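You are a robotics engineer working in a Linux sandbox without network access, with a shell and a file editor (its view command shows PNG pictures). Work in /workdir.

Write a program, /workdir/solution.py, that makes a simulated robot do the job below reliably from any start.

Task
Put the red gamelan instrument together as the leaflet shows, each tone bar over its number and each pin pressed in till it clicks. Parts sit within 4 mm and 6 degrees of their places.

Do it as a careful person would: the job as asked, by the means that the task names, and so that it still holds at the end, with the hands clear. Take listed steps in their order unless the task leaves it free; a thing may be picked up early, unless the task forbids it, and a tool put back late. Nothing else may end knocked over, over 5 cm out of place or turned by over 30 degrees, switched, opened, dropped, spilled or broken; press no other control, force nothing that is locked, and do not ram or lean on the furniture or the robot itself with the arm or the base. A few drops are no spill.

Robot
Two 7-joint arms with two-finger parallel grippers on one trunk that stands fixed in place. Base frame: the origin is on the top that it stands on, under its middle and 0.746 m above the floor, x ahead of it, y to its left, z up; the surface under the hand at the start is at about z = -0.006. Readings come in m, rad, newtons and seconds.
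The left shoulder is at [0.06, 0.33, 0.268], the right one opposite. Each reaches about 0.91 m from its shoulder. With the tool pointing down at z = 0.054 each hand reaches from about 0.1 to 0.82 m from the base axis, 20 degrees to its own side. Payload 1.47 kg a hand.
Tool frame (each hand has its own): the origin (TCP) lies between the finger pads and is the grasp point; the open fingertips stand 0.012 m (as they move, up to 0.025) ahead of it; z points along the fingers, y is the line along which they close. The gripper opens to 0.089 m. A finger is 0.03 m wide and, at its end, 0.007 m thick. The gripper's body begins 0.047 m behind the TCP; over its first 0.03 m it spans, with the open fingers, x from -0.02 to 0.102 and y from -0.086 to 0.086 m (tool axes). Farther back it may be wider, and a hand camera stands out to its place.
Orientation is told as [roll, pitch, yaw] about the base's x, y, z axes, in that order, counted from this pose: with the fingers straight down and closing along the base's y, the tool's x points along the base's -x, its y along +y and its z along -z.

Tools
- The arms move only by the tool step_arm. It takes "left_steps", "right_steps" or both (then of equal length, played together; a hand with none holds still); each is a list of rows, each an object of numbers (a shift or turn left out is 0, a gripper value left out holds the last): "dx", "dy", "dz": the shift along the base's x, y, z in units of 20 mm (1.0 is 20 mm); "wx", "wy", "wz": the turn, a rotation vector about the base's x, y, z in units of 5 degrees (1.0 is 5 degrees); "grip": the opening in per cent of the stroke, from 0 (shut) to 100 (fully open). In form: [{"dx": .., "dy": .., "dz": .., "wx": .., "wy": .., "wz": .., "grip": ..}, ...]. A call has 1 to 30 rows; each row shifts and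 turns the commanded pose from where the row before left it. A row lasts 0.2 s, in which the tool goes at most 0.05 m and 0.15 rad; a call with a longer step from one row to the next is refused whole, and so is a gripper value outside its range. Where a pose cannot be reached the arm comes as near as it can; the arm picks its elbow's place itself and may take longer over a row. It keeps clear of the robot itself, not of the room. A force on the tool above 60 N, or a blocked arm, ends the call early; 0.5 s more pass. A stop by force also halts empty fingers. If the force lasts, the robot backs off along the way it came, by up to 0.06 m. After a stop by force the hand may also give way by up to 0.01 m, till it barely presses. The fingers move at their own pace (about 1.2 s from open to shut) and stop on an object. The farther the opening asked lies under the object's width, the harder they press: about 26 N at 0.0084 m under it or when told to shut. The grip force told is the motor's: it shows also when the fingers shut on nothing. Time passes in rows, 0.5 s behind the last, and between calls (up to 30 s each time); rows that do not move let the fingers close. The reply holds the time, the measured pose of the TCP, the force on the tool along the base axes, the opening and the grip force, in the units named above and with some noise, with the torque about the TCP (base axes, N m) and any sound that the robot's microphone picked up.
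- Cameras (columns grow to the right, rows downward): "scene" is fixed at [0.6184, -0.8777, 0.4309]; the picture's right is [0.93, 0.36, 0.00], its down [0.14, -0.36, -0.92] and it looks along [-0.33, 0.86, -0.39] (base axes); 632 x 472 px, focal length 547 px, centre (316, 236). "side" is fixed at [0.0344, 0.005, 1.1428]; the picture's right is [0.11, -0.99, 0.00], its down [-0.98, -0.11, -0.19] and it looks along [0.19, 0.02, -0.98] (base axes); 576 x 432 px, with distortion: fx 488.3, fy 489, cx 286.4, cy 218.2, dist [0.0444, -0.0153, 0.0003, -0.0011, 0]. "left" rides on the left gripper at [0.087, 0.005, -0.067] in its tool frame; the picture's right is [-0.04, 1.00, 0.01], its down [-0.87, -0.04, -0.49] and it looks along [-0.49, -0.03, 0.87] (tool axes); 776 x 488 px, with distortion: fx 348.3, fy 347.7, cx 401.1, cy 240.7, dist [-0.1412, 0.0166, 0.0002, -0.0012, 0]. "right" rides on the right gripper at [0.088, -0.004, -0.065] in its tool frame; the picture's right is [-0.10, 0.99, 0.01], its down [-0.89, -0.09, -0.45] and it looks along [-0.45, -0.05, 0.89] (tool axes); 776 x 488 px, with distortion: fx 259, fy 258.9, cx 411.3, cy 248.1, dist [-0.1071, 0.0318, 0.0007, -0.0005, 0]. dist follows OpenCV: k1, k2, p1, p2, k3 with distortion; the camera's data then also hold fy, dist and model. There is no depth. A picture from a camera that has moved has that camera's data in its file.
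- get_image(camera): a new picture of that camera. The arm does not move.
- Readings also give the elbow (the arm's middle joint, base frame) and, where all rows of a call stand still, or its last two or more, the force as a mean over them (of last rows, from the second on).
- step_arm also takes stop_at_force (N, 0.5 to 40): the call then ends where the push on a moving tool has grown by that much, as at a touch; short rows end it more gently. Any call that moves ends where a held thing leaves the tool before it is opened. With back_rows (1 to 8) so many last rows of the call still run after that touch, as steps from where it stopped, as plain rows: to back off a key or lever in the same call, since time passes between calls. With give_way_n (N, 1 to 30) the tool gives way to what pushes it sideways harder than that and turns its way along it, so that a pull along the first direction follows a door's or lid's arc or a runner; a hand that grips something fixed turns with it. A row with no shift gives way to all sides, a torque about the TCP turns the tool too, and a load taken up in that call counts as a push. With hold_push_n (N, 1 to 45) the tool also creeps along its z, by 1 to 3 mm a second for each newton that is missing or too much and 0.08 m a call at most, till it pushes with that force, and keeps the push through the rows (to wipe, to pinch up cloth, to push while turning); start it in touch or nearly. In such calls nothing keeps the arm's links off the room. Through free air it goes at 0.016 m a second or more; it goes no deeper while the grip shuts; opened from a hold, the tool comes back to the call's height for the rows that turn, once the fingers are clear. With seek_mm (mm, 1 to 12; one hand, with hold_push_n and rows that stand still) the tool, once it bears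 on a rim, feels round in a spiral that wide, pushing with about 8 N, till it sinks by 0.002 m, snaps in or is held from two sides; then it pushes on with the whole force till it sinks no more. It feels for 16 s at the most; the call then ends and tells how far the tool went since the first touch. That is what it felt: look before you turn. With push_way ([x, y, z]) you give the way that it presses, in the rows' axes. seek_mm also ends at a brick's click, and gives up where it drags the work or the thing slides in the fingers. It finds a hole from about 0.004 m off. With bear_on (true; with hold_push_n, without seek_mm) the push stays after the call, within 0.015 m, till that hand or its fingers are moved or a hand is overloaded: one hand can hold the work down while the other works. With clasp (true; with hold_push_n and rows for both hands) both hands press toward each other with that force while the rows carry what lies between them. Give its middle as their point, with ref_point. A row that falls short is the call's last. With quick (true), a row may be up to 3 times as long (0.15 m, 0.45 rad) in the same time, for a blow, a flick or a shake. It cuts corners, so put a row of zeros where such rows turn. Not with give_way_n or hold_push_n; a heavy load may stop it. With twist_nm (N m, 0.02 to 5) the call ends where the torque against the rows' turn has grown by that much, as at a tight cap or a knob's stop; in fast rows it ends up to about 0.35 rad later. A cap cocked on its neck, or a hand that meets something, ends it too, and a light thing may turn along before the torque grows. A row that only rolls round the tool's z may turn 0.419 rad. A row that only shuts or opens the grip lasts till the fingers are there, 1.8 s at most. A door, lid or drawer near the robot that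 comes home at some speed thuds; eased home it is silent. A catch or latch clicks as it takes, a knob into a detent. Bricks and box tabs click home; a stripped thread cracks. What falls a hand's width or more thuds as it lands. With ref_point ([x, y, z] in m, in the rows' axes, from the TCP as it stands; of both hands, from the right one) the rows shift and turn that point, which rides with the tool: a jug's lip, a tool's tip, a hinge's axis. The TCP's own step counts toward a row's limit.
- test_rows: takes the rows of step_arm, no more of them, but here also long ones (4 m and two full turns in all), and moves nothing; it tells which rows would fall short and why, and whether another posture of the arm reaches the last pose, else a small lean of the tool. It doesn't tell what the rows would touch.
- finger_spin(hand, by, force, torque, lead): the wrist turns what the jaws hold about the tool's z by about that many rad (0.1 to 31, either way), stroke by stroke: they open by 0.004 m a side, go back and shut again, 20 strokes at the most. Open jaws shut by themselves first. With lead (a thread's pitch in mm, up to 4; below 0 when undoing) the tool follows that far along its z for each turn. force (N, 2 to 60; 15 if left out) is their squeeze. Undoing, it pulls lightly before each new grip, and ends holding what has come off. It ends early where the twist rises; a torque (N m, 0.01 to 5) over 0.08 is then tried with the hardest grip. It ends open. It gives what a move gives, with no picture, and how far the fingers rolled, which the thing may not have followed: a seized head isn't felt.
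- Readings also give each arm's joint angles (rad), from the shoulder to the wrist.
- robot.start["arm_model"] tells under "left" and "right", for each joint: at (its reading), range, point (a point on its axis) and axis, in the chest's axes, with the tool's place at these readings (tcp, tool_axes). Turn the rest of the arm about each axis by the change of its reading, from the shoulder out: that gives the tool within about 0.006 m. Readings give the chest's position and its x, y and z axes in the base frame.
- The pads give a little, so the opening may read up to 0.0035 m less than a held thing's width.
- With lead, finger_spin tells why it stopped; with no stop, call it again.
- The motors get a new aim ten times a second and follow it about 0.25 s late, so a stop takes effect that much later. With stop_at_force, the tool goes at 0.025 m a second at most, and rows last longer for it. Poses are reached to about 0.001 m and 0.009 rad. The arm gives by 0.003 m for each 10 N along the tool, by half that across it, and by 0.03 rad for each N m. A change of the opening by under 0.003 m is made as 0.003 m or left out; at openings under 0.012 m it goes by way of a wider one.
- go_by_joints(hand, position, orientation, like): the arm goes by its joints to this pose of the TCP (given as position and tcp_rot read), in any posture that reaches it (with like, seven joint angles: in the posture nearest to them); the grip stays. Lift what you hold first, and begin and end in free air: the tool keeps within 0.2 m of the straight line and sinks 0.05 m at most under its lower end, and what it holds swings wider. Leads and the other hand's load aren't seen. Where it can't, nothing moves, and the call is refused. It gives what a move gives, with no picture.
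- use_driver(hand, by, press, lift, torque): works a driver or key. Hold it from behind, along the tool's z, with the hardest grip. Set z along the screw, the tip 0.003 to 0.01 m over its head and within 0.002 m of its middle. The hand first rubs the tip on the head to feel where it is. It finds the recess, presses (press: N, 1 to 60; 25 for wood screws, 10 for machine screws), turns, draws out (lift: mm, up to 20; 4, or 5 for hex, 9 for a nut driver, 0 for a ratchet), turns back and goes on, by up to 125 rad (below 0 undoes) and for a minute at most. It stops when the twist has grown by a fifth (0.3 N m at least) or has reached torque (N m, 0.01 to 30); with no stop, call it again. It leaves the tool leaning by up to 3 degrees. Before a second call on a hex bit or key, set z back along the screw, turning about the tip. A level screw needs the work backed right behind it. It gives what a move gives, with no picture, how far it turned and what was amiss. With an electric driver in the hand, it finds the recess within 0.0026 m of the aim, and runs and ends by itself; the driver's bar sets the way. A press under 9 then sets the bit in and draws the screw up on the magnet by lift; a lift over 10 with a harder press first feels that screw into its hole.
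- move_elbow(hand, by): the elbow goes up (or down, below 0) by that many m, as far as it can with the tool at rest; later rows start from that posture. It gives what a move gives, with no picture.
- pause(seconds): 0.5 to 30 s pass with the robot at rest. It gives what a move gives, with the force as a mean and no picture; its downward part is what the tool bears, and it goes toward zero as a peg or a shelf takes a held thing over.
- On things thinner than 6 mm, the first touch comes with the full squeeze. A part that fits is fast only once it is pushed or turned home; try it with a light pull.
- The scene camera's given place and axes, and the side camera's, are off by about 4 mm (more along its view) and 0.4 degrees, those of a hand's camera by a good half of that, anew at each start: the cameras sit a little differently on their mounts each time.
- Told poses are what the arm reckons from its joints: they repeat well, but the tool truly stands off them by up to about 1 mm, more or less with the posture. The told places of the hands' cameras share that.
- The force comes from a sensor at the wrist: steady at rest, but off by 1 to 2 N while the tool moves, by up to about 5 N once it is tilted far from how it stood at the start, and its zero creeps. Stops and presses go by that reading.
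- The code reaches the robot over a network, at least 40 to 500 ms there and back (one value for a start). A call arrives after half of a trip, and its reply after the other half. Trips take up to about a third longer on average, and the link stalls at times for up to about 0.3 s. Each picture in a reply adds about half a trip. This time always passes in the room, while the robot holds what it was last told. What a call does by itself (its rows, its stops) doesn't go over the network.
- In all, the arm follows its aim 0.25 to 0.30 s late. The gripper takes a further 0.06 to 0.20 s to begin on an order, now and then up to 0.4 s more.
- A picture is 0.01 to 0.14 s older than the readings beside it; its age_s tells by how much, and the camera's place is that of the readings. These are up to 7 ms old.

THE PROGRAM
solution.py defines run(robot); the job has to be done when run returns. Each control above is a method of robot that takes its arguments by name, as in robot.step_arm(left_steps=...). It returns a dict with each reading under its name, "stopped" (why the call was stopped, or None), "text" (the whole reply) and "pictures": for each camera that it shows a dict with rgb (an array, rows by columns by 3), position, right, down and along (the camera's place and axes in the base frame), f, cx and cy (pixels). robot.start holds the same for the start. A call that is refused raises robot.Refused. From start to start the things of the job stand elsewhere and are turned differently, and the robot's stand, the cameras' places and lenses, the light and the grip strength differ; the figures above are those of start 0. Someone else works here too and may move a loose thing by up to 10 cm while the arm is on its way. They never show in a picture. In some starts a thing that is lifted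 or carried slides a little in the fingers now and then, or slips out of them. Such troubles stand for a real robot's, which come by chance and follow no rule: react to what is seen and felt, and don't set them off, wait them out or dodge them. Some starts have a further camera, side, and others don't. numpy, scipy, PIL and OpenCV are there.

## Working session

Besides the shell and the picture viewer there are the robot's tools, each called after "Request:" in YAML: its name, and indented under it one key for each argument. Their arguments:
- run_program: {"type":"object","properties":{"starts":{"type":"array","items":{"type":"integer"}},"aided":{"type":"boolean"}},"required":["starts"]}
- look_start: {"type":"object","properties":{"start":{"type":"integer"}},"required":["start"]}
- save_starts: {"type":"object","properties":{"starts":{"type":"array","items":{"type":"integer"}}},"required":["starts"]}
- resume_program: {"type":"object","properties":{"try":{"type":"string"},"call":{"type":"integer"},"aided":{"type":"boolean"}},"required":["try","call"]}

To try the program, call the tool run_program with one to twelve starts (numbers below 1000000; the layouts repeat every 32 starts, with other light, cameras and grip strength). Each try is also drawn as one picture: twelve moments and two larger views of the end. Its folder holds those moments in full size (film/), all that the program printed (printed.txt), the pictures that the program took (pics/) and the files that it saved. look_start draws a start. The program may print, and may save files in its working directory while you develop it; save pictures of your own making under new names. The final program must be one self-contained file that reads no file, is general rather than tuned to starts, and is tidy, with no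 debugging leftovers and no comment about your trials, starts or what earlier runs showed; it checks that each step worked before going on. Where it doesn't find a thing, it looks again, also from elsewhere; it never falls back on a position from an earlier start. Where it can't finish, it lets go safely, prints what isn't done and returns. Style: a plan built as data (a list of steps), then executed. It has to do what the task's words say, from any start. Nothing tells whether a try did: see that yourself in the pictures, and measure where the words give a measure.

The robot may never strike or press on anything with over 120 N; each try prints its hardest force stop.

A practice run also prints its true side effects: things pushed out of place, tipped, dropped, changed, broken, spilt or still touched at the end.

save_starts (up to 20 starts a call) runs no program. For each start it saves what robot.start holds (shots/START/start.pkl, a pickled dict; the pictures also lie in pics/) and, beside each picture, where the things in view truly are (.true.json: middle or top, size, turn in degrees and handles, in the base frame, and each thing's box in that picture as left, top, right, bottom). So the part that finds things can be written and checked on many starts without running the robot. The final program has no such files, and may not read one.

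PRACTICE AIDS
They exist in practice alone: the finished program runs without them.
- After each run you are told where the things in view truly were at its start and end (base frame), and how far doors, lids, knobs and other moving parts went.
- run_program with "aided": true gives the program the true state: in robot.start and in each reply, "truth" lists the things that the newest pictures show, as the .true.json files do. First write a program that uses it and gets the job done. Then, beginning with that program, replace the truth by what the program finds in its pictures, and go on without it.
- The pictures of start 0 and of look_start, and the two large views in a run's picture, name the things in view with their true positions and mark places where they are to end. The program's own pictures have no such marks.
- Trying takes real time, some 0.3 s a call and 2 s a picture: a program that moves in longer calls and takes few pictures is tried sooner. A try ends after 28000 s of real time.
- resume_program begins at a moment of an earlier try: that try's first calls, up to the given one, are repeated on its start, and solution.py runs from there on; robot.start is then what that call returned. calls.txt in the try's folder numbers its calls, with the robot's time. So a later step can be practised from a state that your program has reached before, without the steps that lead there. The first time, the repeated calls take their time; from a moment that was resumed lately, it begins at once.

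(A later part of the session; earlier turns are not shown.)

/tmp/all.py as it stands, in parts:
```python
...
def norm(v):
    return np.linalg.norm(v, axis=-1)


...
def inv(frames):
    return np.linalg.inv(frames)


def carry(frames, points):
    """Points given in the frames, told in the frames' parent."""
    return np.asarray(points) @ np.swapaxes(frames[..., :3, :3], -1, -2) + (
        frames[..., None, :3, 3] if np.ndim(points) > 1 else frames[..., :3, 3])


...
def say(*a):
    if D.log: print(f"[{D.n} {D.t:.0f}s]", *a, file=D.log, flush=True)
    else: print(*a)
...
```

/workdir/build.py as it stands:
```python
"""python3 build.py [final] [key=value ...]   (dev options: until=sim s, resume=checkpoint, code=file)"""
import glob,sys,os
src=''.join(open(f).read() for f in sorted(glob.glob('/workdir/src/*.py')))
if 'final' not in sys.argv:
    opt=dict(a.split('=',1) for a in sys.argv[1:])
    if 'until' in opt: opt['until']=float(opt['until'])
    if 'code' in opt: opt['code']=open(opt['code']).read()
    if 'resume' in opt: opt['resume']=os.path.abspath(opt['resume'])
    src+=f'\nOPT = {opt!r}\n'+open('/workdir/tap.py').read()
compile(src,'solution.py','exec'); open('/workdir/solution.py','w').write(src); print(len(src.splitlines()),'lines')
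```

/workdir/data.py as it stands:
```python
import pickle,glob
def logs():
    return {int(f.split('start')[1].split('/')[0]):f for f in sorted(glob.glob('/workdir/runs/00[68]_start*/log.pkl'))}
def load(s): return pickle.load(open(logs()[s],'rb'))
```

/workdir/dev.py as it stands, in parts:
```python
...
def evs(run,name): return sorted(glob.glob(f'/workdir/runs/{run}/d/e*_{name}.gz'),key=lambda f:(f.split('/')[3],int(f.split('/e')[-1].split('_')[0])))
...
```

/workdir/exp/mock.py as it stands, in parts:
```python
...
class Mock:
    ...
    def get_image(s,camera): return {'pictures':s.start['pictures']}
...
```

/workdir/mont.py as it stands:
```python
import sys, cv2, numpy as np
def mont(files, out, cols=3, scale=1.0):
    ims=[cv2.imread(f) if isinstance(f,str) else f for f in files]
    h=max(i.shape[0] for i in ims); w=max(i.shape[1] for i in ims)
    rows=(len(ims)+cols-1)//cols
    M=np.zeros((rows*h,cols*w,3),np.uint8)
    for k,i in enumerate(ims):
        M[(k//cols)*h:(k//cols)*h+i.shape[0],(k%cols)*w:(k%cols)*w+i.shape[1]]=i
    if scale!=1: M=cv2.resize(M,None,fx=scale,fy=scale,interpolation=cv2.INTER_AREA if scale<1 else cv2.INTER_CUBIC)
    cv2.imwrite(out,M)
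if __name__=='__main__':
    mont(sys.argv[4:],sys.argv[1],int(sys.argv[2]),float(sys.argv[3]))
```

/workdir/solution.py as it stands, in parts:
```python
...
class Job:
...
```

View /workdir/v/a.png

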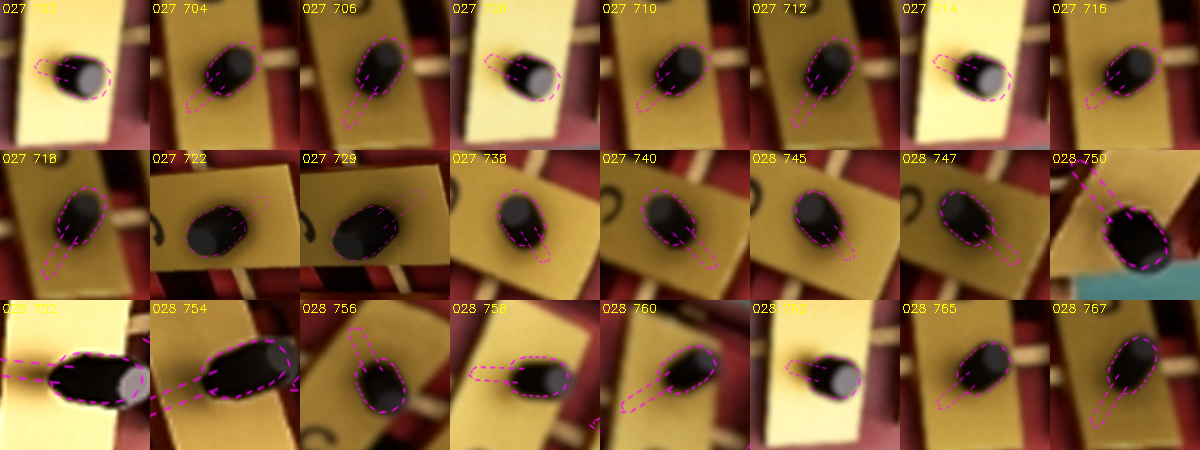

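```bash
cd /workdir && ls -d runs/*/d | cut -d/ -f2 | cut -c1-3 | uniq -c | tr '\n' ' '; ls runs/028_start81/pics | head -5; ls runs/028_start81/pics | wc -l;  ls runs/023_start32/pics | head -5; ls runs/023_start32/pics | wc -l; cat > exp/jit.py <<'EOF'
from dev import *
class Lazy(Un):
    def persistent_load(s,p): return None if p[0]=='view' else super().persistent_load(p)
import gzip
r=sys.argv[1]
for f in evs(r,'*')[60::3]:
    c=Lazy(gzip.open(f,'rb')).load(); T=c['truth']; room=c['job'].room
    if not T: continue
    out=[]
    for t in T:
        p=carry(inv(room.trough),np.array(t['centre']))*1e3
        if abs(p[1])<70 and abs(p[0])<260 and -2<p[2]<40 and 'tone' not in t['name'] and 'trough' not in t['name']: out.append((p[0],f"{p[2]:.1f}/{t.get('yaw',0):.0f}"))
    print(c['n'],*[o[1] for o in sorted(out)])
EOF
./py exp/jit.py 023_start56
```

```text
      4 015       4 016       1 017       4 018       1 019       4 020       4 022       4 023       8 024       4 025      12 026       8 027       1 028 802_right.json
802_right.png
804_right.json
804_right.png
806_right.json
24
000_left.json
000_left.png
000_right.json
000_right.png
000_scene.json
324
266 5.0/-92
266 5.0/-92
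306 5.0/-92
314 5.0/-92
326 5.0/-92
366 5.0/-92 5.0/81
366 5.0/-92 5.0/81
407 5.0/-92 5.0/81 5.0/108
413 5.0/-92 5.0/81 5.0/108
442 5.0/-92 5.0/81 5.0/108
460 5.0/-92 5.0/81 5.0/108
494 5.0/-92 5.0/81 5.0/108 5.0/-90
506 5.0/-92 5.0/81 5.0/108 5.0/-90
535 5.0/-92 5.0/81 5.0/108 5.0/-90
552 5.0/-92 5.0/81 5.0/108 5.0/-90
582 5.0/-92 5.0/81 5.0/108 5.0/-90 5.0/-98
598 5.0/-92 5.0/81 5.0/108 5.0/-90 5.0/-98
659 24.0/94 5.0/-92 5.0/81 5.0/108 5.0/-90 5.0/-98
667 24.0/94 5.0/-92 5.0/81 5.0/108 5.0/-90 5.0/-98
692 24.0/94 5.0/-92 5.0/81 5.0/108 5.0/-90 5.0/-98 24.0/-86
698 24.0/94 5.0/-92 5.0/81 5.0/108 5.0/-90 5.0/-98 24.0/-86
```

```bash
cd /workdir && cat > /tmp/watch.py <<'EOF'
first=None
for k in range(60):
    robot.pause(seconds=4)
    T=robot.get_image(camera='right')['truth']
    cur={i:(t['name'],np.array(t['centre'])*1e3,t.get('yaw',0),t.get('tilt')) for i,t in enumerate(T)}
    if first is None: first=cur; say([(n[:9],c,y,tl) for n,c,y,tl in cur.values()]); continue
    out=[]
    for n,c,y,tl in cur.values():
        n0,c0,y0,tl0=min((f for f in first.values() if f[0]==n),key=lambda f:np.linalg.norm(f[1]-c))
        if np.linalg.norm(c-c0)>1.5 or abs(y-y0)>2.5: out.append(f'{n[:8]}{c0[1]:.0f}{c-c0} {y-y0:.0f} t{tl}')
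    first=cur
    if out: say('MOVED',*out)
EOF
python3 build.py until=2800 resume=runs/027_start81/d/e134_sits.gz code=/tmp/watch.py
```

```text
2199 lines
```

Request:
resume_program:
  try: "027_start81"
  call: 740
  aided: true

```text
start 81: the program ran to its end; ended at 1717 s after 121 calls; force stops 0; side effects: none; picture: runs/029_start81/film.png
truly, at the start (base frame, m): saron trough middle [0.316, -0.177, 0.029], turned -84.0 degrees; tone bar middle [0.225, 0.182, 0.014], turned -156.0 degrees; tone bar middle [0.36, 0.248, 0.014], turned -156.0 degrees; tone bar middle [0.343, -0.579, 0.015], turned 161.0 degrees; tone bar middle [0.282, 0.216, 0.014], turned 34.0 degrees; tone bar middle [0.422, 0.286, 0.014], turned 9.0 degrees; tone bar middle [0.412, -0.594, 0.015], turned -14.0 degrees; tone bar middle [0.265, -0.549, 0.015], turned 5.0 degrees; end scroll middle [0.573, 0.13, 0.01], turned 165.0 degrees; end scroll middle [0.172, -0.286, 0.01], turned -168.0 degrees; wooden mallet middle [0.499, -0.506, 0.019], turned -79.0 degrees; bar pin middle [0.534, -0.114, -0.002], turned 91.0 degrees; bar pin middle [0.475, -0.09, 0.021], turned -84.0 degrees; bar pin middle [0.437, -0.116, -0.002], turned 151.0 degrees; bar pin middle [0.534, -0.149, -0.002], turned 144.0 degrees; bar pin middle [0.421, -0.44, -0.002], turned 17.0 degrees
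truly, at the end (base frame, m): saron trough middle [0.316, -0.177, 0.029], turned -84.0 degrees; tone bar middle [0.325, -0.004, 0.053], turned -85.0 degrees; tone bar middle [0.33, -0.061, 0.053], turned -84.0 degrees; tone bar middle [0.335, -0.118, 0.053], turned -84.0 degrees; tone bar middle [0.342, -0.175, 0.053], turned -84.0 degrees; tone bar middle [0.346, -0.232, 0.053], turned -84.0 degrees; tone bar middle [0.352, -0.289, 0.053], turned -84.0 degrees; tone bar middle [0.358, -0.346, 0.053], turned -84.0 degrees; end scroll middle [0.363, -0.407, 0.071], turned -85.0 degrees; end scroll middle [0.318, 0.058, 0.071], turned 95.0 degrees; wooden mallet middle [0.233, -0.178, 0.025], turned -84.0 degrees; bar pin middle [0.271, -0.008, 0.05], turned 89.0 degrees; bar pin middle [0.307, -0.236, 0.054], turned -94.0 degrees; bar pin middle [0.324, -0.35, 0.05], turned 141.0 degrees; bar pin middle [0.28, -0.065, 0.05], turned 110.0 degrees; bar pin middle [0.315, -0.293, 0.05], turned 110.0 degrees
real 244 cpu 2 sim 1716 calls 861 MB 210
```

```bash
cd /workdir && grep -v "  \. " runs/029_start81/log.txt | cut -c1-260 | head -50
```

```text
[0 0s] /workdir/runs/029_start81
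[743 1434s] [('saron tro', array([ 316., -177.,   29.]), -84.0, 0), ('tone bar', array([325.,  -4.,  53.]), -85.0, 0), ('tone bar', array([330., -61.,  53.]), -84.0, 0), ('tone bar', array([ 335., -118.,   53.]), -84.0, 0), ('tone bar', array([ 342., -175.,   
```

```bash
cd /workdir && wc -l src/*.py && cat build.py && sed -n 1,60p src/00_geometry.py
```

```text
   135 src/00_geometry.py
   141 src/10_arm.py
   146 src/20_view.py
   117 src/25_shape.py
    38 src/30_trough.py
   410 src/40_kinds.py
   173 src/50_room.py
   231 src/60_body.py
   128 src/70_stock.py
   189 src/80_planner.py
   359 src/90_job.py
  2067 total
"""python3 build.py [final] [key=value ...]   (dev options: until=sim s, resume=checkpoint, code=file)"""
import glob,sys,os
src=''.join(open(f).read() for f in sorted(glob.glob('/workdir/src/*.py')))
if 'final' not in sys.argv:
    opt=dict(a.split('=',1) for a in sys.argv[1:])
    if 'until' in opt: opt['until']=float(opt['until'])
    if 'code' in opt: opt['code']=open(opt['code']).read()
    if 'resume' in opt: opt['resume']=os.path.abspath(opt['resume'])
    src+=f'\nOPT = {opt!r}\n'+open('/workdir/tap.py').read()
compile(src,'solution.py','exec'); open('/workdir/solution.py','w').write(src); print(len(src.splitlines()),'lines')
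import itertools
from collections import Counter, namedtuple
from contextlib import suppress

import cv2
import numpy as np
from scipy import ndimage
from scipy.spatial import ConvexHull, KDTree
from scipy.spatial.transform import Rotation

MM, DEGREE, FAR = 0.001, np.pi / 180, 9.0
HANDS = ("left", "right")
OTHER = {"left": "right", "right": "left"}
EX, EY, EZ = np.eye(3)


class Setback(Exception):
    """A step did not work out; it may be tried again. This uses up so many of its attempts."""
    attempts = 1


class Missing(Setback):
    """A part was not found anywhere on the table."""
    attempts = 4


class Slip(Setback):
    """A part has left the hand that held it."""


class NoWay(Setback):
    """An arm cannot get to where it was to go."""


# --------------------------------------------------------------------------
# Geometry. Poses are 4 x 4 matrices; all helpers take stacks of them, too.
# --------------------------------------------------------------------------

def norm(v):
    return np.linalg.norm(v, axis=-1)


def unit(v):
    v = np.asarray(v, float)
    return v / np.maximum(norm(v), 1e-12)[..., None]


def pose(rot=np.eye(3), at=(0, 0, 0)):
    rot, at = np.asarray(rot), np.asarray(at)
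    out = np.zeros(np.broadcast_shapes(rot.shape[:-2], at.shape[:-1]) + (4, 4))
    out[..., :3, :3], out[..., :3, 3], out[..., 3, 3] = rot, at, 1
    return out


def inv(frames):
    return np.linalg.inv(frames)


def carry(frames, points):
    """Points given in the frames, told in the frames' parent."""
```

```bash
cd /workdir && cat src/90_job.py
```

```text
# --------------------------------------------------------------------------
# The job
# --------------------------------------------------------------------------

Step = namedtuple("Step", "task kind seat entry engaged push pinned", defaults=[None])
LIGHT_TOUCH, TOUCH, FIRM_PUSH, ATTEMPTS = 4.0, 6.0, 53.0, 12
PECKS = np.array([(0, 0), (0, 0), (3, 0), (-3, 0), (1.5, 2.7), (-1.5, -2.7), (-1.5, 2.7), (1.5, -2.7), (6, 0), (-6, 0), (9, 0), (-9, 0)]) * MM


def build_plan(scale):
    """The leaflet's steps.

    A seat is told in the trough's frame. A part enters at entry above it, is led in with the force push,
    and may be let go once it is lower than engaged. A pin goes through the bar of the step pinned, and is
    then pressed till it clicks.
    """
    bars = []
    bars += [Bar(scale, index, bars) for index in range(7)]
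    pin, scroll, mallet = Pin(scale), Scroll(scale), Mallet(scale)
    laying = [Step(f"lay {bar.name} over its number", bar, pose(at=(x, 0, 0.008)), 0.019, 0.004, 4) for bar, x in zip(bars, BAR_X)]
    pinning = [Step(f"press in the pin of {step.kind.name}", pin, pose(UPRIGHT, (x, -y, 0.022)), 0.032, PIN_ENGAGED, 8, step)
               for step, x, y in zip(laying, BAR_X, BAR_HOLE_Y)]
    return [*laying, *pinning,
            Step("fit the left scroll", scroll, pose(UPRIGHT, -MORTISE_X * EX), 0.022, 0.007, 10),
            Step("fit the right scroll", scroll, HALF_TURN @ pose(UPRIGHT, -MORTISE_X * EX), 0.022, 0.007, 10),
            Step("lay the mallet in its cradles", mallet, pose(turn(EZ, -np.pi / 2), (-0.008, -0.108, -0.0205)), 0.014, 0.009, 4)]


class Job:
    def __init__(self, robot):
        self.room = Room()
        self.body = Body(robot, self.room)
        self.stock = Stock(self.body, self.room)
        self.planner = Planner(self.body, self.room, self.stock)
        self.attitudes, self.attempts, self.begun = dict.fromkeys(HANDS, TOOL_DOWN), Counter(), set()

    def creep(self, hand, goal, force=TOUCH, speed=0.025):
        """Moves toward the goal till the hand feels that force; returns how far short it stays."""
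        self.body.glide(hand, goal, speed, stop_at_force=force)
        return norm(self.body.tool(hand)[:3, 3] - goal[:3, 3])

    def measure_load(self, hand, view):
        """Finds how the load lies between the pads, along which it may have slid or turned."""
        load, tool = self.body.loads[hand], self.body.tool(hand)
        shape, pads = load.kind.shape, tool @ pose(at=0.018 * EZ)
        x, z, pitch = combos(np.arange(-12, 13, 2) * MM, np.arange(-6, 11, 2) * MM, np.arange(-32, 33, 4) * DEGREE)
        slips = pose(turn(EY, pitch), np.c_[x, 0 * x, z]) @ inv(pads) @ tool @ load.frame
        doubts = 0.3 * np.tanh(norm(np.c_[2 * x, z, 0.04 * pitch]) / 0.01)
        held = slips[np.argmax(shape.match([view], pads @ slips, 0.002) - doubts)]
        twist, share = fit_edges([view], lambda twist, _: shape.edges(pads @ nudge(twist) @ held, view.eye), shape.paint.tint,
                                 (0.002, 0.0004, 0.002, 0.002, 0.02, 0.003), (8, 5, 3))
        if share < 0.3:
            raise Setback(f"the {load.kind.name} has turned in the fingers")
        load.frame = inv(tool) @ pads @ nudge(twist) @ held

    def take_hold(self, hand, part):
        """Notes the part as the hand's load; the pads have centred it and set it square."""
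        kind, tool = part.kind, self.body.tool(hand)
        held, pads = inv(tool) @ part.frame, pose(at=0.018 * EZ)
        across = unit(held[1, :3] * [1, 0, 1]) if kind.shape.is_round else np.round(held[1, :3])
        across = held[:3, :3] @ across
        if across[1] > 0.97:
            held = pads @ nudge(np.r_[0, 0, 0, np.cross(across, EY)]) @ inv(pads) @ held
        points = carry(held, kind.points)
        y = points[(np.abs(points[:, 0]) < FINGER_HALF) & (points[:, 2] < tip_reach(self.body.opening(hand))), 1]
        self.body.loads[hand] = Part(kind, shifted(held, -(y.min() + y.max()) / 2 * EY) if len(y) else held)

    def pick_up(self, part, way, clutter):
        body, hand, tool = self.body, way.hand, part.frame @ way.grasp["tool"]
        self.planner.misses.append(tool)
        body.travel(hand, way.postures)
        body.grip(hand, way.opening)
        if self.creep(hand, backed(tool, STANDOFF)) > 0.005:
            raise Setback(f"the hand met something above the {part.kind.name}")
        view = body.look(hand)
        sight = np.linspace(part.points[::5], view.eye, 30)
        in_sight = view.sees(sight[0]) & (clutter.distance(sight[2:]) > 0.003).all(0)
        if in_sight.mean() > 0.6 and not part.kind.shows(view, part.frame):
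            raise Setback(f"the {part.kind.name} is no longer where it was")
        if self.creep(hand, tool, LIGHT_TOUCH) > 0.004 or body.grip(hand, 0) < EMPTY:
            self.creep(hand, backed(body.tool(hand), STANDOFF), 20)
            raise Setback(f"the fingers did not get hold of the {part.kind.name}")
        self.stock.loose.remove(part)
        self.take_hold(hand, part)
        self.attitudes[hand] = tool[:3, :3]
        if self.creep(hand, shifted(body.tool(hand), 0.03 * EZ), 40) > 0.015:
            self.stock.loose.append(self.let_go(hand, -STANDOFF * tool[:3, 2]))
            raise Setback(f"the {part.kind.name} does not come free")
        body.rise(hand)
        self.planner.misses.pop()

    def let_go(self, hand, away):
        """Opens the fingers a little and draws them back by that shift; returns the part as it was left."""
        body = self.body
        load, tool, body.loads[hand] = body.loads[hand], body.tool(hand), None
        body.grip(hand, eased(body.opening(hand), 0.005))
        self.creep(hand, shifted(body.tool(hand), away), 20)
        return Part(load.kind, tool @ load.frame)

    def set_down(self, hand):
        """Lowers the load onto a free place on the table or, with none in reach, onto what is below it."""
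        body = self.body
        goal = self.planner.resting_place(hand, body.loads[hand], self.attitudes[hand])
        tool = goal.tool if goal.cost < NEVER else shifted(body.tool(hand), (goal.tool - body.tool(hand))[2, 3] * EZ)
        self.planner.rests.append(tool[:3, 3])
        if goal.cost < NEVER:
            body.travel(hand, goal.postures)
        if self.creep(hand, shifted(tool, 0.01 * EZ)) < 0.005:
            self.creep(hand, shifted(tool, -0.04 * EZ), 3, 0.01)
        self.stock.loose.append(self.let_go(hand, 0.03 * EZ))

    def hand_over(self, giver, seat):
        body, taker, load = self.body, OTHER[giver], self.body.loads[giver]
        cost, grasp, postures = self.planner.meeting(giver, load.kind, inv(load.frame), body.opening(giver), seat)
        if cost >= NEVER:
            raise Setback(f"the {load.kind.name} cannot be handed over as it is held")
        body.travel(giver, postures[giver][::-1])
        offered = body.tool(giver)
        body.rise(taker)
        body.grip(taker, eased(grasp["width"], 0.006))
        body.follow(taker, body.route(taker, postures[taker][0], True))
        if body.off_by(giver, offered) > 0.004:
            raise Setback(f"the {giver} hand does not keep still")
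        tool = body.tool(giver) @ load.frame @ grasp["tool"]
        body.move(taker, backed(tool, 0.03), 0.05)
        if self.creep(taker, tool, LIGHT_TOUCH) < 0.003:
            with suppress(Slip):
                body.grip(taker, 0)
        if abs(body.opening(taker) - grasp["width"]) > 0.005:
            body.grip(taker, eased(grasp["width"], 0.006))
            self.creep(taker, backed(body.tool(taker), STANDOFF), 20)
            raise Setback(f"the {taker} hand did not get hold of the {load.kind.name}")
        self.take_hold(taker, Part(load.kind, tool @ inv(grasp["tool"])))
        self.attitudes[taker] = TOOL_DOWN
        self.let_go(giver, -STANDOFF * body.tool(giver)[:3, 2])
        return taker

    def make_room(self, part, clutter):
        """Slides the pins' block back by a finger's breadth if it hems the part in; tells whether it did."""
        body, back, (hand, goal) = self.body, self.room.trough[:3, 1], self.planner.wedging(part, clutter)
        if goal.cost >= NEVER or self.attempts["make room"] >= 3:
            return False
        self.attempts["make room"] += 1
        body.travel(hand, goal.postures)
        body.grip(hand, 0)
        if self.creep(hand, backed(goal.tool, STANDOFF)) < 0.005 and self.creep(hand, goal.tool, LIGHT_TOUCH) < 0.004:
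            self.creep(hand, shifted(goal.tool, 0.026 * back), TOUCH, 0.01)
            self.creep(hand, shifted(body.tool(hand), -0.004 * back))
        self.creep(hand, backed(body.tool(hand), STANDOFF), 20)
        return True

    def lift(self, kind, seat, reluctance):
        """Picks up a part of this kind, for the seat or, with none, to shift it; returns the way it was taken.

        If another kind of part lies over it, that one is picked up instead, to be shifted.
        """
        parts, views = self.stock.seek(kind, reluctance)
        clutters = {part: Clutter(self.room, part, views) for part in parts}
        ways = {part: self.planner.choose(part, seat, clutter) for part, clutter in clutters.items()}
        part, way = min(ways.items(), key=lambda option: option[1].cost)
        if seat is not None and way.cost + 3 * self.planner.missed(part) > kind.shift_cost + 6:
            for other in self.stock.believed:
                if other.kind not in kind.family and KDTree(other.points[:, :2]).query(part.points[:, :2])[0].min() < 0.012:
                    return self.lift(other.kind, None, lambda rival: 10 * norm(rival.centre - other.centre))
            if self.make_room(part, clutters[part]):
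                return self.lift(kind, seat, reluctance)
        if way.cost >= NEVER:
            self.planner.misses.append(part.frame)
            raise Setback(f"the fingers cannot get at the {kind.name}")
        self.pick_up(part, way, clutters[part])
        return way

    def fetch(self, kind, seat):
        """Gets a part of this kind into a hand, held ready for the seat; returns the hand."""
        def reluctance(part):
            hemmed_in = self.room.fixtures[1].distance(part.centre) < LANE
            return 0.3 * (self.planner.missed(part) + hemmed_in - norm(part.centre - seat[:3, 3])) + part.vague - (part.score == HANDLED)

        for _ in range(4):
            way = self.lift(kind, seat, reluctance)
            if way.grasp["use"] != SHIFT:
                return way.hand if way.grasp["use"] == FIT else self.hand_over(way.hand, seat)
            self.set_down(way.hand)
        raise Setback(f"no {kind.name} could be fetched")

    def hole_offset(self, laying, view):
        """How far the hole of a bar that is to be pinned lies off its socket."""
        bar, seat = laying.kind, self.room.place(laying.seat)
        seen = bar.seen_near([view], seat)
        return np.zeros(3) if seen is None else carry(seen - seat, -bar.hole_y * EY) * [1, 1, 0]

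    def seen_seat(self, seat, view):
        """The seat as the view shows it, which has to be about where it was."""
        seen = self.room.trough_drift([view]) @ seat
        if norm(seen[:3, 3] - seat[:3, 3]) > 0.005:
            raise Setback("the trough has moved")
        return seen

    def lead_in(self, hand, step, bottom):
        """Pushes a load that has entered on, each time from where the hand has given way to; returns how far short it stays."""
        mark, engaged = step.entry * self.room.scale - 0.002, step.engaged * self.room.scale
        while engaged <= (short := self.body.tool(hand)[2, 3] - bottom) < mark:
            self.creep(hand, shifted(self.body.tool(hand), -(short + 0.005) * EZ), step.push, 0.012)
            mark = short - MM
        return short

    def insert(self, hand, step):
        """Lowers the load into its seat, feeling round if it is blocked; a pin draws its bar into line on the way."""
        body, room, load = self.body, self.room, self.body.loads[hand]
        goal = self.planner.landing(hand, load.kind, inv(load.frame), body.opening(hand), room.place(step.seat))
        if goal.cost >= NEVER:
            raise Setback(f"the {load.kind.name} cannot be fitted as it is held")
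        seat, entry = goal.tool @ load.frame, step.entry * room.scale * EZ
        body.travel(hand, goal.postures)
        for peck in PECKS:
            first = step.task not in self.begun
            self.begun.add(step.task)
            self.creep(hand, shifted(seat @ inv(load.frame), entry + 0.018 * EZ))
            view, aim = body.look(hand), seat
            view.block([Solid(carry(body.tool(hand), load.corners))])
            if isinstance(load.kind, Bar):
                self.measure_load(hand, view)
                aim = self.seen_seat(seat, view)
            elif first:
                self.seen_seat(seat, view)
            tool = aim @ inv(load.frame)
            tool = shifted(tool, unit(tool[:3, :2] @ peck * [1, 1, 0]) * norm(peck))
            stops = [entry + 0.005 * EZ, entry - 0.008 * EZ]
            if step.pinned:
                stops = [*(stops + self.hole_offset(step.pinned, view)), entry - 0.009 * EZ]
            for stop in stops:
                if body.glide(hand, shifted(tool, stop), 0.012, stop_at_force=LIGHT_TOUCH):
                    break
            short = self.lead_in(hand, step, tool[2, 3])
            if short < step.engaged * room.scale:
                return
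            body.move(hand, shifted(body.tool(hand), entry + (0.012 - min(short, entry[2])) * EZ), 0.04)
        raise Setback(f"the {load.kind.name} does not go in")

    def go_over(self, step):
        """Brings an empty hand over the step's seat; returns the hand."""
        options = [(goal.cost, hand, goal.postures) for hand in HANDS
                   for _, goal in self.planner.fittings(hand, step.kind, self.room.place(step.seat))]
        if not options:
            raise NoWay("neither hand gets over the place")
        _, hand, postures = cheapest(options)
        self.body.travel(hand, postures)
        return hand

    def press(self, hand, step):
        """Presses a pin home with the shut fingertips, in small steps that make up for the arm's giving way."""
        body, pin = self.body, Part(step.kind, self.room.place(step.seat))
        top = pose(body.tool(hand)[:3, :3], [*pin.frame[:2, 3], pin.points[:, 2].max()])
        home = backed(top, tip_reach(0) - carry(inv(top), pin.points)[:, 2].min())
        body.grip(hand, 0)
        self.creep(hand, shifted(home, 0.024 * EZ))
        self.creep(hand, shifted(home, -0.008 * EZ), 3, 0.008)
        pushed = np.zeros(6)
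        for _ in range(30):
            miss, force = twist_between(body.tool(hand), home), body.force(hand)
            play = 0.005 if "snap" in body.heard else 0.0025 if force[2] > FIRM_PUSH else 0
            if play or not -0.022 < miss[2] < 0.004:
                break
            push = np.r_[0.9 * miss[:2] + 0.0003 * force[:2], -0.003 if force[2] < FIRM_PUSH - 6 else -0.0015, 0.9 * miss[3:]]
            pushed += push
            if body.step(hand, push, 0.008):
                pushed[:] = 0
        body.step(hand, np.r_[0.012 * EZ, 0, 0, 0] - pushed, 0.06)
        if abs(miss[2]) >= play:
            raise Setback("the pin did not click home")

    def tick_off(self, step):
        self.room.fitted[step.task], self.planner.rests, self.body.heard = step, [], ""
        self.stock.loose = [part for part in self.stock.loose
                            if part.kind is not step.kind or norm(part.centre - self.room.seated[-1].centre) > 0.025]

    def review(self, steps):
        """Looks again at steps that are done; a part that has left its place has to be fitted anew."""
        for step in steps:
            del self.room.fitted[step.task]
            self.stock.loose.append(Part(step.kind, self.room.place(step.seat)))
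            if not self.stock.inspect(step):
                raise Setback(f"the {step.kind.name} has left its place")
            self.tick_off(step)

    def carry_out(self, step):
        """Does one step; if an earlier try got to the seat, it first looks at what that try has left."""
        body, room, stock = self.body, self.room, self.stock
        again = step.task in self.begun
        if again and stock.inspect(step):
            if step.pinned:
                self.press(self.go_over(step), step)
        else:
            if again and step.pinned:
                self.review([step.pinned])
            hand = self.fetch(step.kind, room.place(step.seat))
            self.insert(hand, step)
            stock.loose.append(self.let_go(hand, -0.035 * body.tool(hand)[:3, 2]))
            if step.pinned:
                self.press(hand, step)
            body.rise(hand)
            if not (step.pinned or (isinstance(step.kind, Bar) and stock.sits(step, [body.look(hand)])) or stock.inspect(step)):
                raise Setback(f"the {step.kind.name} is not seen in its place")
        self.tick_off(step)

    def recover(self):
        """Empties the hands and lifts them clear; what has slipped out is expected below."""
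        body = self.body
        for hand, load in body.loads.items():
            body.loads[hand] = None
            if load and body.grip(hand, 0) < EMPTY:
                frame = body.tool(hand) @ load.frame
                self.stock.loose.append(Part(load.kind, shifted(frame, (self.room.table_z + 0.02 - frame[2, 3]) * EZ)))
            elif load:
                body.loads[hand] = load
                self.set_down(hand)
            body.rise(hand)

    def withdraw(self):
        for hand in HANDS:
            self.body.park(hand)

    def attempt(self, task, action, *arguments):
        """Tries the action once, starting with empty hands; tells whether it worked."""
        try:
            self.recover()
            action(*arguments)
        except Setback as setback:
            print(f"Trying to {task}: {setback}")
            self.attempts[task] += setback.attempts
            return False
        return True

    def persist(self, task, action):
        return any(self.attempt(task, action) for _ in range(ATTEMPTS))

    def execute(self, plan):
        """Takes the steps in their order, as far as it gets, and at last looks again at the parts that no pin holds."""
        unpinned, finished = [step for step in plan if isinstance(step.kind, (Scroll, Mallet))], False
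        while not finished:
            to_do = [(step.task, self.carry_out, step) for step in plan if step.task not in self.room.fitted]
            to_do.append(("check the finished instrument", self.review, unpinned))
            if self.attempts[to_do[0][0]] >= ATTEMPTS:
                break
            finished = self.attempt(*to_do[0]) and len(to_do) == 1
        if not self.persist("take the hands away", self.withdraw):
            print("Not done: take the hands away")
        print("The instrument is complete." if finished else "Not done: " + "; ".join(task for task, *_ in to_do))


def run(robot):
    job = Job(robot)
    if not job.persist("measure the room", job.stock.measure_room):
        print("Not done: the trough was not found, so nothing is fitted.")
        return
    plan = build_plan(job.room.scale)
    for kind, count in Counter(step.kind.family[0] for step in plan).items():
        job.stock.take_stock(kind, job.stock.overviews, 3 + 3 * count)
    job.execute(plan)
```

```bash
cd /workdir && cat > /tmp/e.py <<'EOF'
p='src/00_geometry.py'
s=open(p).read()
doc='''"""Puts the red gamelan instrument together: seven tone bars, their pins, two scrolls and the mallet.

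The leaflet's steps are built as a list (build_plan) and then executed one by one (Job.execute).
Parts are found by fitting their shapes to the pictures. Each step is checked, by sight or by the pin's
click, before the next one begins, and is tried again if it did not work.
"""

'''
if not s.startswith('"""'): open(p,'w').write(doc+s)
EOF
python3 /tmp/e.py; python3 build.py final; python3 -m pyflakes solution.py 2>&1 | head; python3 - <<'EOF'
import ast,re,collections
s=open('/workdir/solution.py').read()
t=ast.parse(s)
names=collections.Counter(re.findall(r'[A-Za-z_]\w*',s))
defs=set()
for n in ast.walk(t):
    if isinstance(n,(ast.FunctionDef,ast.ClassDef)): defs.add(n.name)
    if isinstance(n,ast.Name) and isinstance(n.ctx,ast.Store): defs.add(n.id)
    if isinstance(n,ast.Attribute) and isinstance(n.ctx,ast.Store): defs.add(n.attr)
    if isinstance(n,ast.arg): defs.add(n.arg)
    if isinstance(n,ast.alias): defs.add(n.asname or n.name)
print([d for d in defs if names[d]<2])
print(max(len(l) for l in s.splitlines()))
EOF
grep -n '#' solution.py | grep -v '# -----' | head -80; grep -n -i 'trial\|start [0-9]\|earlier run\|debug\|open(\|print(' solution.py
```

```text
2074 lines
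python3.13: No module named pyflakes
['run']
149
43:# Geometry. Poses are 4 x 4 matrices; all helpers take stacks of them, too.
144:# The robot's body
285:# Pictures, and fitting shapes to them
548:# The things' shapes at scale 1. The trough's frame lies in the middle of its
549:# top: x runs from place 1 to place 7, y from the sockets to the posts.
586:# The kinds of parts: how they look, lie and are held. Each has its length along y.
996:# The room
1169:# Moving and looking
1400:# Keeping track of the parts
1528:# Choosing grasps and postures. Costs of NEVER or more rule an option out.
1717:# The job
414:            trials = [params, *(params + np.diag(1e-3 * spread))]
415:            pixels = view.project(np.array([model(trial, view).mean(1) for trial in trials]))
513:            trials = pivots @ nudge(twists) @ inv(pivots) @ frames[:, None]
514:            scores = self.match(views, trials, width)
515:            frames = trials[np.arange(len(frames)), scores.argmax(1)]
805:        trials = [(bar, frame @ pose(at=(bar.hole_y - self.hole_y) * EY)) for bar in self.family]
806:        trials.sort(key=lambda trial: -trial[0].shape.match(views, trial[1], self.slack))
807:        part = clearest([Kind.polish(bar, views, frame[None]) for bar, frame in trials[:3]])
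2044:            print(f"Trying to {task}: {setback}")
2062:            print("Not done: take the hands away")
2063:        print("The instrument is complete." if finished else "Not done: " + "; ".join(task for task, *_ in to_do))
2069:        print("Not done: the trough was not found, so nothing is fitted.")
```

```bash
cd /workdir && cat src/70_stock.py && cat tap.py
```

```text
# --------------------------------------------------------------------------
# Keeping track of the parts
# --------------------------------------------------------------------------

TILES = np.array([(-0.17, 0.14, 0), (-0.15, 0.42, 0), (0.17, 0.42, 0), (0.13, 0.14, 0)])
SIDE = {"left": np.array([1, 1, 1]), "right": np.array([1, -1, 1])}


class Stock:
    """Where the parts were last seen, and the looking that keeps this up to date."""

    def __init__(self, body, room):
        self.body, self.room = body, room
        self.loose, self.overviews = [], []

    @property
    def believed(self):
        return [part for part in self.loose if part.score > part.kind.sure - 0.04]

    def measure_room(self):
        """Finds the furniture and the trough, and takes pictures of the whole table."""
        body, room, views = self.body, self.room, []
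        for hand in HANDS:
            views += body.sweep([hand], (0.31, 0.08, 0) * SIDE[hand] + self.jitter(0.02), [(0, 0.04, 0.5) * SIDE[hand]])
        room.find_trough(views)
        views.append(body.look("scene"))
        room.find_furniture(views)
        for hand in HANDS[::-1]:
            x, y, z = room.trough[:3, 3]
            q, _ = body.arms[hand].solve(pose(TOOL_DOWN, [(x, np.clip(0.05 * SIDE[hand][1], y - 0.12, y + 0.12), z + 0.15)]))
            for q[0, 6] in np.copysign(1.9, body.joints(hand)[6]) * np.array([1, 0, -1]):
                body.travel(hand, q)
                views.append(body.look(hand))
            views += self.scan(TILES * SIDE[hand])
        room.calibrate(views)
        room.find_furniture(views)
        self.overviews = views[3:]
        for view in self.overviews:
            view.block(room.screens)

    def jitter(self, size):
        return self.body.random.uniform(-size, size, 3) * [1, 1, 0]

    def scan(self, tiles, height=0.38):
        """Pictures from above of these places, which are told from the trough's middle."""
        views = []
        for tile in tiles:
            with suppress(NoWay):
                views += self.body.sweep(HANDS, np.append(self.room.trough[:2, 3], self.room.table_z) + tile, [height * EZ])
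        return views

    def take_stock(self, kind, views, tries, centre=np.zeros(3), radius=FAR):
        """Brings what is known of this kind's family within the radius in line with the views."""
        def wanted(points):
            return (norm((points - centre)[..., :2]) < radius) & self.room.on_table(points)

        earlier = [part for part in self.loose if part.kind in kind.family and wanted(part.centre)]
        earlier = {part: near for part in earlier if (near := best_views(views, part.points, kind.view_count))}
        self.loose = [part for part in self.loose if part not in earlier]
        others = [Part(part.kind, part.frame) for part in self.loose + self.room.seated if part.kind in kind.family]
        again = [part.kind.polish(near, part.frame[None]) for part, near in earlier.items()]
        fresh = kind.family[len(kind.family) // 2].find(views, self.room.table_z, wanted, tries, others, again)
        fresh = [Part(part.kind, part.frame, part.score, vague=part.vague) for part in fresh]
        self.loose += fresh
        return fresh

    def views_round(self, part):
        """Close pictures of the part from three sides; for a pin they go along the gaps between the things."""
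        along, back = part.frame[:3, 1], self.room.trough[:3, 1]
        across = unit(np.cross(along, EZ) if abs(along[2]) < 0.7 else part.frame[:3, 2] * [1, 1, 0])
        across = self.room.trough[:3, 0] if isinstance(part.kind, Pin) else across
        outward = back * np.sign(back @ (part.centre - self.room.trough[:3, 3]))
        offsets = -part.kind.view_spread * across, 0.03 * outward, part.kind.view_spread * across
        offsets = [offset + 0.265 * EZ + self.jitter(0.01) for offset in offsets]
        return self.body.sweep(HANDS, part.centre, offsets, along * isinstance(part.kind, Mallet))

    def seek(self, kind, reluctance):
        """Looks till parts of this kind show clearly: where they were, round there, then all over the table."""
        feet = [(arm.shoulder, 0.095) for arm in self.body.arms.values()]
        sure, deceptive = kind.sure, list(feet)
        for _ in range(30):
            leads = [part for part in self.loose if part.kind is kind
                     and (part.score > sure or all(norm((place - part.centre)[:2]) > radius for place, radius in deceptive))]
            if not leads:
                if sure < kind.enough + 0.03:
                    break
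                tiles = np.concatenate([TILES * SIDE[hand] for hand in HANDS])
                self.take_stock(kind, self.scan([tile + self.jitter(0.1) for tile in tiles for _ in range(2)], 0.3), 30)
                sure, deceptive = sure - 0.06, list(feet)
                continue
            lead = min(leads, key=lambda part: reluctance(part) - 10 * min(part.score, sure))
            deceptive.append((lead.centre, 0.04))
            with suppress(NoWay):
                views = self.views_round(lead)
                clear = [part for part in self.take_stock(kind, views, 4, lead.centre, 0.07) if part.kind is kind and part.score > sure]
                if clear:
                    return clear, views
                if lead.score > sure:
                    self.take_stock(kind, views, 12, lead.centre, 0.2)
            if lead in self.loose:
                self.loose.remove(lead)
        raise Missing(f"no {kind.name} is in sight")

    def sits(self, step, views):
        """Whether the views show the step's part in its seat."""
        return step.kind.sits(views, self.room.trough_drift(views) @ self.room.place(step.seat))

    def inspect(self, step):
        """The same, from new pictures all round the seat; a trough that has been moved is found again."""
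        views = self.views_round(Part(step.kind, self.room.place(step.seat)))
        try:
            self.room.follow_trough(views)
        except Setback:
            self.room.follow_trough(self.scan(box([0], (-0.12, 0, 0.12), [0]), 0.45), 0.13)
            views = self.views_round(Part(step.kind, self.room.place(step.seat)))
        return self.sits(step, views)

    def elbow_room(self, points):
        """How far the bare table top reaches round each of the points."""
        steps = np.arange(-0.9, 0.9, 0.005)
        cells = box(steps, steps, [self.room.table_z]).reshape(len(steps), len(steps), 3)
        bare = np.any([view.sees(cells) & (view.colour(cells) @ (GREEN - RED) > 0.15) for view in self.overviews], 0)
        bare = ndimage.binary_closing(bare) & self.room.on_table(cells, 0.03)
        for part in self.loose:
            bare[tuple(np.searchsorted(steps[:-1], part.points[:, :2].T - 0.0025))] = False
        return ndimage.map_coordinates(0.005 * ndimage.distance_transform_edt(bare), (points[..., :2].T + 0.9) / 0.005, order=1).T



# ======================= development tap (never in the final file) =======================
import pickle, time, os, sys, io, traceback, types
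np.set_printoptions(precision=1, suppress=True, linewidth=200)
G = globals(); D = types.SimpleNamespace(n=0, t=0, log=None, job=None, plan=None, ev=0, truth=None, t0=time.time())
def say(*a):
    if D.log: print(f"[{D.n} {D.t:.0f}s]", *a, file=D.log, flush=True)
    else: print(*a)
class Pk(pickle.Pickler):
    def persistent_id(self, o):
        if isinstance(o, View): return ('view', o.path, o.frame.tolist(), getattr(o, 'gains', None), o.depth.astype(np.float16).tobytes())
        if isinstance(o, Kind): return ('kind', o.name, float(o.scale))
        if isinstance(o, Tap): return ('robot',)
        if isinstance(o, Step): return ('step', o.task, float(o.kind.scale))
        if isinstance(o, (Way, Goal, Step, Meeting)): return ('tuple', type(o).__name__, tuple(o))
        if isinstance(o, type) and G.get(o.__name__) is o and o.__name__ in OWN: return ('class', o.__name__)
OWN = 'Part Room Body Stock Planner Job Arm Solid Clutter'.split()
KINDS, VIEWS = {}, {}
Part.vague = False
def plan_of(scale):
    if scale not in KINDS: KINDS[scale] = _build_plan(scale)
    return KINDS[scale]
_build_plan = build_plan
def build_plan(scale): return plan_of(float(scale))
class Un(pickle.Unpickler):
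    def persistent_load(self, p):
        if p[0] == 'view':
            if p[1] not in VIEWS:
                cam, pic = pickle.load(open(p[1], 'rb')); pic['rgb'] = cv2.imdecode(pic['rgb'], 1)
                v = View.__new__(View); _view_init(v, cam, pic, [], MAST[:1]); v.path = p[1]; v.raw = pic['rgb']
                v.correct(inv(v.frame) @ np.array(p[2]), np.ones(3) if p[3] is None else p[3])
                v.depth = np.frombuffer(p[4], np.float16).astype(float).reshape(v.depth.shape); VIEWS[p[1]] = v
            return VIEWS[p[1]]
        if p[0] == 'kind': return next(s.kind for s in plan_of(p[2]) if s.kind.name == p[1])
        if p[0] == 'step': return next(s for s in plan_of(p[2]) if s.task == p[1])
        if p[0] == 'tuple': return G[p[1]](*p[2]) if len(p[2]) == len(G[p[1]]._fields) else p[2]
        return G[p[1]] if p[0] == 'class' else None
def dump(o, f):
    import gzip
    with gzip.open(f, 'wb', 1) as h: Pk(h).dump(o)
def undump(f):
    import gzip
    return Un(gzip.open(f, 'rb')).load()
_view_init, _correct = View.__init__, View.correct
def view_init(self, camera, picture, solids, balls):
    _view_init(self, camera, picture, solids, balls)
    if D.log:
        self.path = f'{D.dir}/v{D.n}.pkl'; pickle.dump((camera, dict(picture, rgb=cv2.imencode('.png', picture['rgb'], [cv2.IMWRITE_PNG_COMPRESSION, 1])[1])), open(f'd/v{D.n}.pkl', 'wb'))
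def correct(self, fix, gains): self.gains = np.array(gains).tolist(); _correct(self, fix, gains)
View.__init__, View.correct = view_init, correct
class Halt(BaseException): pass
class Tap:
    def __init__(s, robot): s.robot, s.start, s.Refused = robot, robot.start, robot.Refused
    def __getattr__(s, name):
        def f(**k):
            D.n += 1
            try: r = getattr(s.robot, name)(**k)
            except s.Refused as e: say('REFUSED', name, k.get('hand'), D.job.body.joints(k.get('hand', 'left')).round(2).tolist(), np.round(k.get('like', []), 2).tolist(), e); raise
            if r.get('truth'): D.truth = r['truth']
            if name == 'get_image':
                for h, load in (D.job.body.loads.items() if hasattr(D.job, 'stock') and r.get('truth') else []):
                    if load and h == k['camera']:
                        T = D.job.body.tool(h); mid = {'pin': (0, -17, 0), 'scroll': (-12.5, 25, 0)}.get(load.kind.name, (0, 0, 0)); c = carry(T @ load.frame, np.array(mid) * MM * load.kind.scale)
                        t = min(r['truth'], key=lambda t: norm(t['centre'] - c))
                        if norm(t['centre'] - c) < 0.05: say('   . HELD', load.kind.name, (t['centre'] - c) @ T[:3, :3] * 1e3, 'tilt', t.get('tilt'))
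                return r
            D.t = r['time']; h = k.get('hand') or ('left' if 'left_steps' in k else 'right')
            extra = {a: b for a, b in r.items() if not a.startswith(('left', 'right', 'chest', 'head')) and a not in ('time', 'text', 'pictures', 'truth') and b}
            rows = k.get(h + '_steps', [])
            d = np.sum([[w.get(a, 0) * 20 for a in ('dx', 'dy', 'dz')] for w in rows], 0) if rows else ''
            say('   .', h[0], name[:2], d, *[f'{a[:9]}={b}' for a, b in k.items() if np.isscalar(b) and a != 'hand'], 'p', np.array(r[h + '_position']) * 1e3, 'F', np.array(r[h + '_contact_force']),
                f"w {r[h + '_gripper_width'] * 1e3:.1f}", *['TOUCH' if 'as much as was asked' in str(b) else f'{a}: {b}' for a, b in extra.items() if not a.startswith(('stopped ', 'stops so'))])
            if name == 'go_by_joints':
                q = np.array(r[h + '_joint angles']); B = D.job.body; A = B.arms[h]
                print(D.n, h, *B.joints(h), *np.round(k['like'], 3), *q, round(A.outreach(np.array([k['like']]))[0], 3), round(B.gap(h, q[None])[0], 3), round(r['time'] - B.now['time'], 2), file=open('joints.txt', 'a'))
            if extra: print(D.n, r['text'], file=open('texts.txt', 'a'))
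            if D.t > OPT.get('until', 1e9): raise Halt
            return r
        return f
def tw(f): return np.r_[f[:3, 3] * 1e3, np.degrees(Rotation.from_matrix(f[:3, :3]).as_rotvec())]
def show(o):
    if isinstance(o, Part): return f'<{o.kind.name} {o.centre * 1e3} {o.score:.2f}>'
    if isinstance(o, Way): return f'Way({o.cost:.1f} {o.hand} ' + (f"use {o.grasp['use']} c {o.grasp['cost']:.1f} w {o.grasp['width'] * 1e3:.0f} o {o.opening * 1e3:.0f})" if o.hand else ')')
    if isinstance(o, Goal): return f'Goal({o.cost:.1f} lean {np.degrees(lean(o.tool)):.0f})'
    if isinstance(o, Step): return o.task
    if isinstance(o, Kind): return o.name
    if isinstance(o, (list, tuple)): return ' '.join(filter(None, map(show, o)))
    if isinstance(o, (str, bool, np.bool_)): return str(o)
    if isinstance(o, float): return f'{o:.4g}'
    return ''
def watch(cls, name, save=False, before=None, after=None):
    if not hasattr(cls, name): return
    inner = getattr(cls, name)
    def f(self, *a, **k):
        tag = ''
        if save and D.log: D.ev += 1; tag = f'e{D.ev}'; dump(dict(job=D.job, args=a, n=D.n, truth=D.truth), f'd/{tag}_{name}.gz')
        pre = before(self, *a) if before else None; t = time.process_time(); A = show(a)
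        if name in ('carry_out', 'pick_up', 'hand_over', 'insert', 'press', 'set_down'): say('>>', name, tag, A)
        try: r = inner(self, *a, **k)
        except Setback as e: say('!!', name, tag, e); raise
        if name not in ('carry_out', 'pick_up', 'hand_over', 'insert', 'press', 'set_down'):
            say(name, tag, A, '->', after(self, pre, r, *a) if after else show(r), f'({time.process_time() - t:.1f}s)')
        return r
    setattr(cls, name, f)
def install():
    for n in ('carry_out', 'pick_up', 'hand_over', 'insert', 'set_down', 'make_room'): watch(Job, n, True)
    watch(Job, 'press'); watch(Stock, 'take_stock', True); watch(Planner, 'choose', True); watch(Stock, 'sits', True); watch(Kind, 'seen_near', False, None, lambda s, p, r, v, f: None if r is None else tw(inv(f) @ r))
    watch(Job, 'measure_load', True, lambda s, h, *a: s.body.loads[h].frame, lambda s, p, r, h, *a: f'{tw(pose(at=-0.018 * EZ) @ s.body.loads[h].frame @ inv(p) @ pose(at=0.018 * EZ))}')
    watch(Room, 'trough_drift', False, None, lambda s, p, r, *a: tw(inv(s.trough) @ r @ s.trough))
    watch(Room, 'follow_trough', False, lambda s, *a: s.trough, lambda s, p, r, *a: tw(inv(p) @ s.trough))
_run, _job_init = run, Job.__init__
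def job_init(self, robot): D.job = self; _job_init(self, robot)
Job.__init__ = job_init
def run(robot):
    os.makedirs('d', exist_ok=True); D.log = open('log.txt', 'w'); D.dir = '/workdir/runs/' + os.path.basename(os.getcwd()) + '/d'; install(); tap = Tap(robot)
    say(os.getcwd())
    try:
        if OPT.get('resume'):
            c = undump(OPT['resume'].replace('@', os.path.basename(os.getcwd()).split('start')[-1])); job = D.job = c['job']; job.body.robot = tap; job.__dict__.setdefault('begun', set()); D.n = c['n']
            job.body.call('pause', seconds=0.5)
            if OPT.get('code'): exec(OPT["code"], dict(G, job=job, c=c, plan=build_plan(job.room.scale), robot=tap))
            else: job.execute(build_plan(job.room.scale))
        else:
            if OPT.get('only'):
                ex = Job.execute; Job.execute = lambda s, plan: ex(s, [plan[int(k)] for k in OPT['only'].split(',')])
            _run(tap)
    except Halt: print('halted')
    except Exception: traceback.print_exc(file=D.log); D.log.flush(); print(traceback.format_exc()[-600:]); dump(dict(job=D.job, n=D.n), 'd/crash.gz')
    import resource
    print(f'real {time.time() - D.t0:.0f} cpu {time.process_time():.0f} sim {D.t:.0f} calls {D.n} MB {resource.getrusage(0).ru_maxrss // 1000}')
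```

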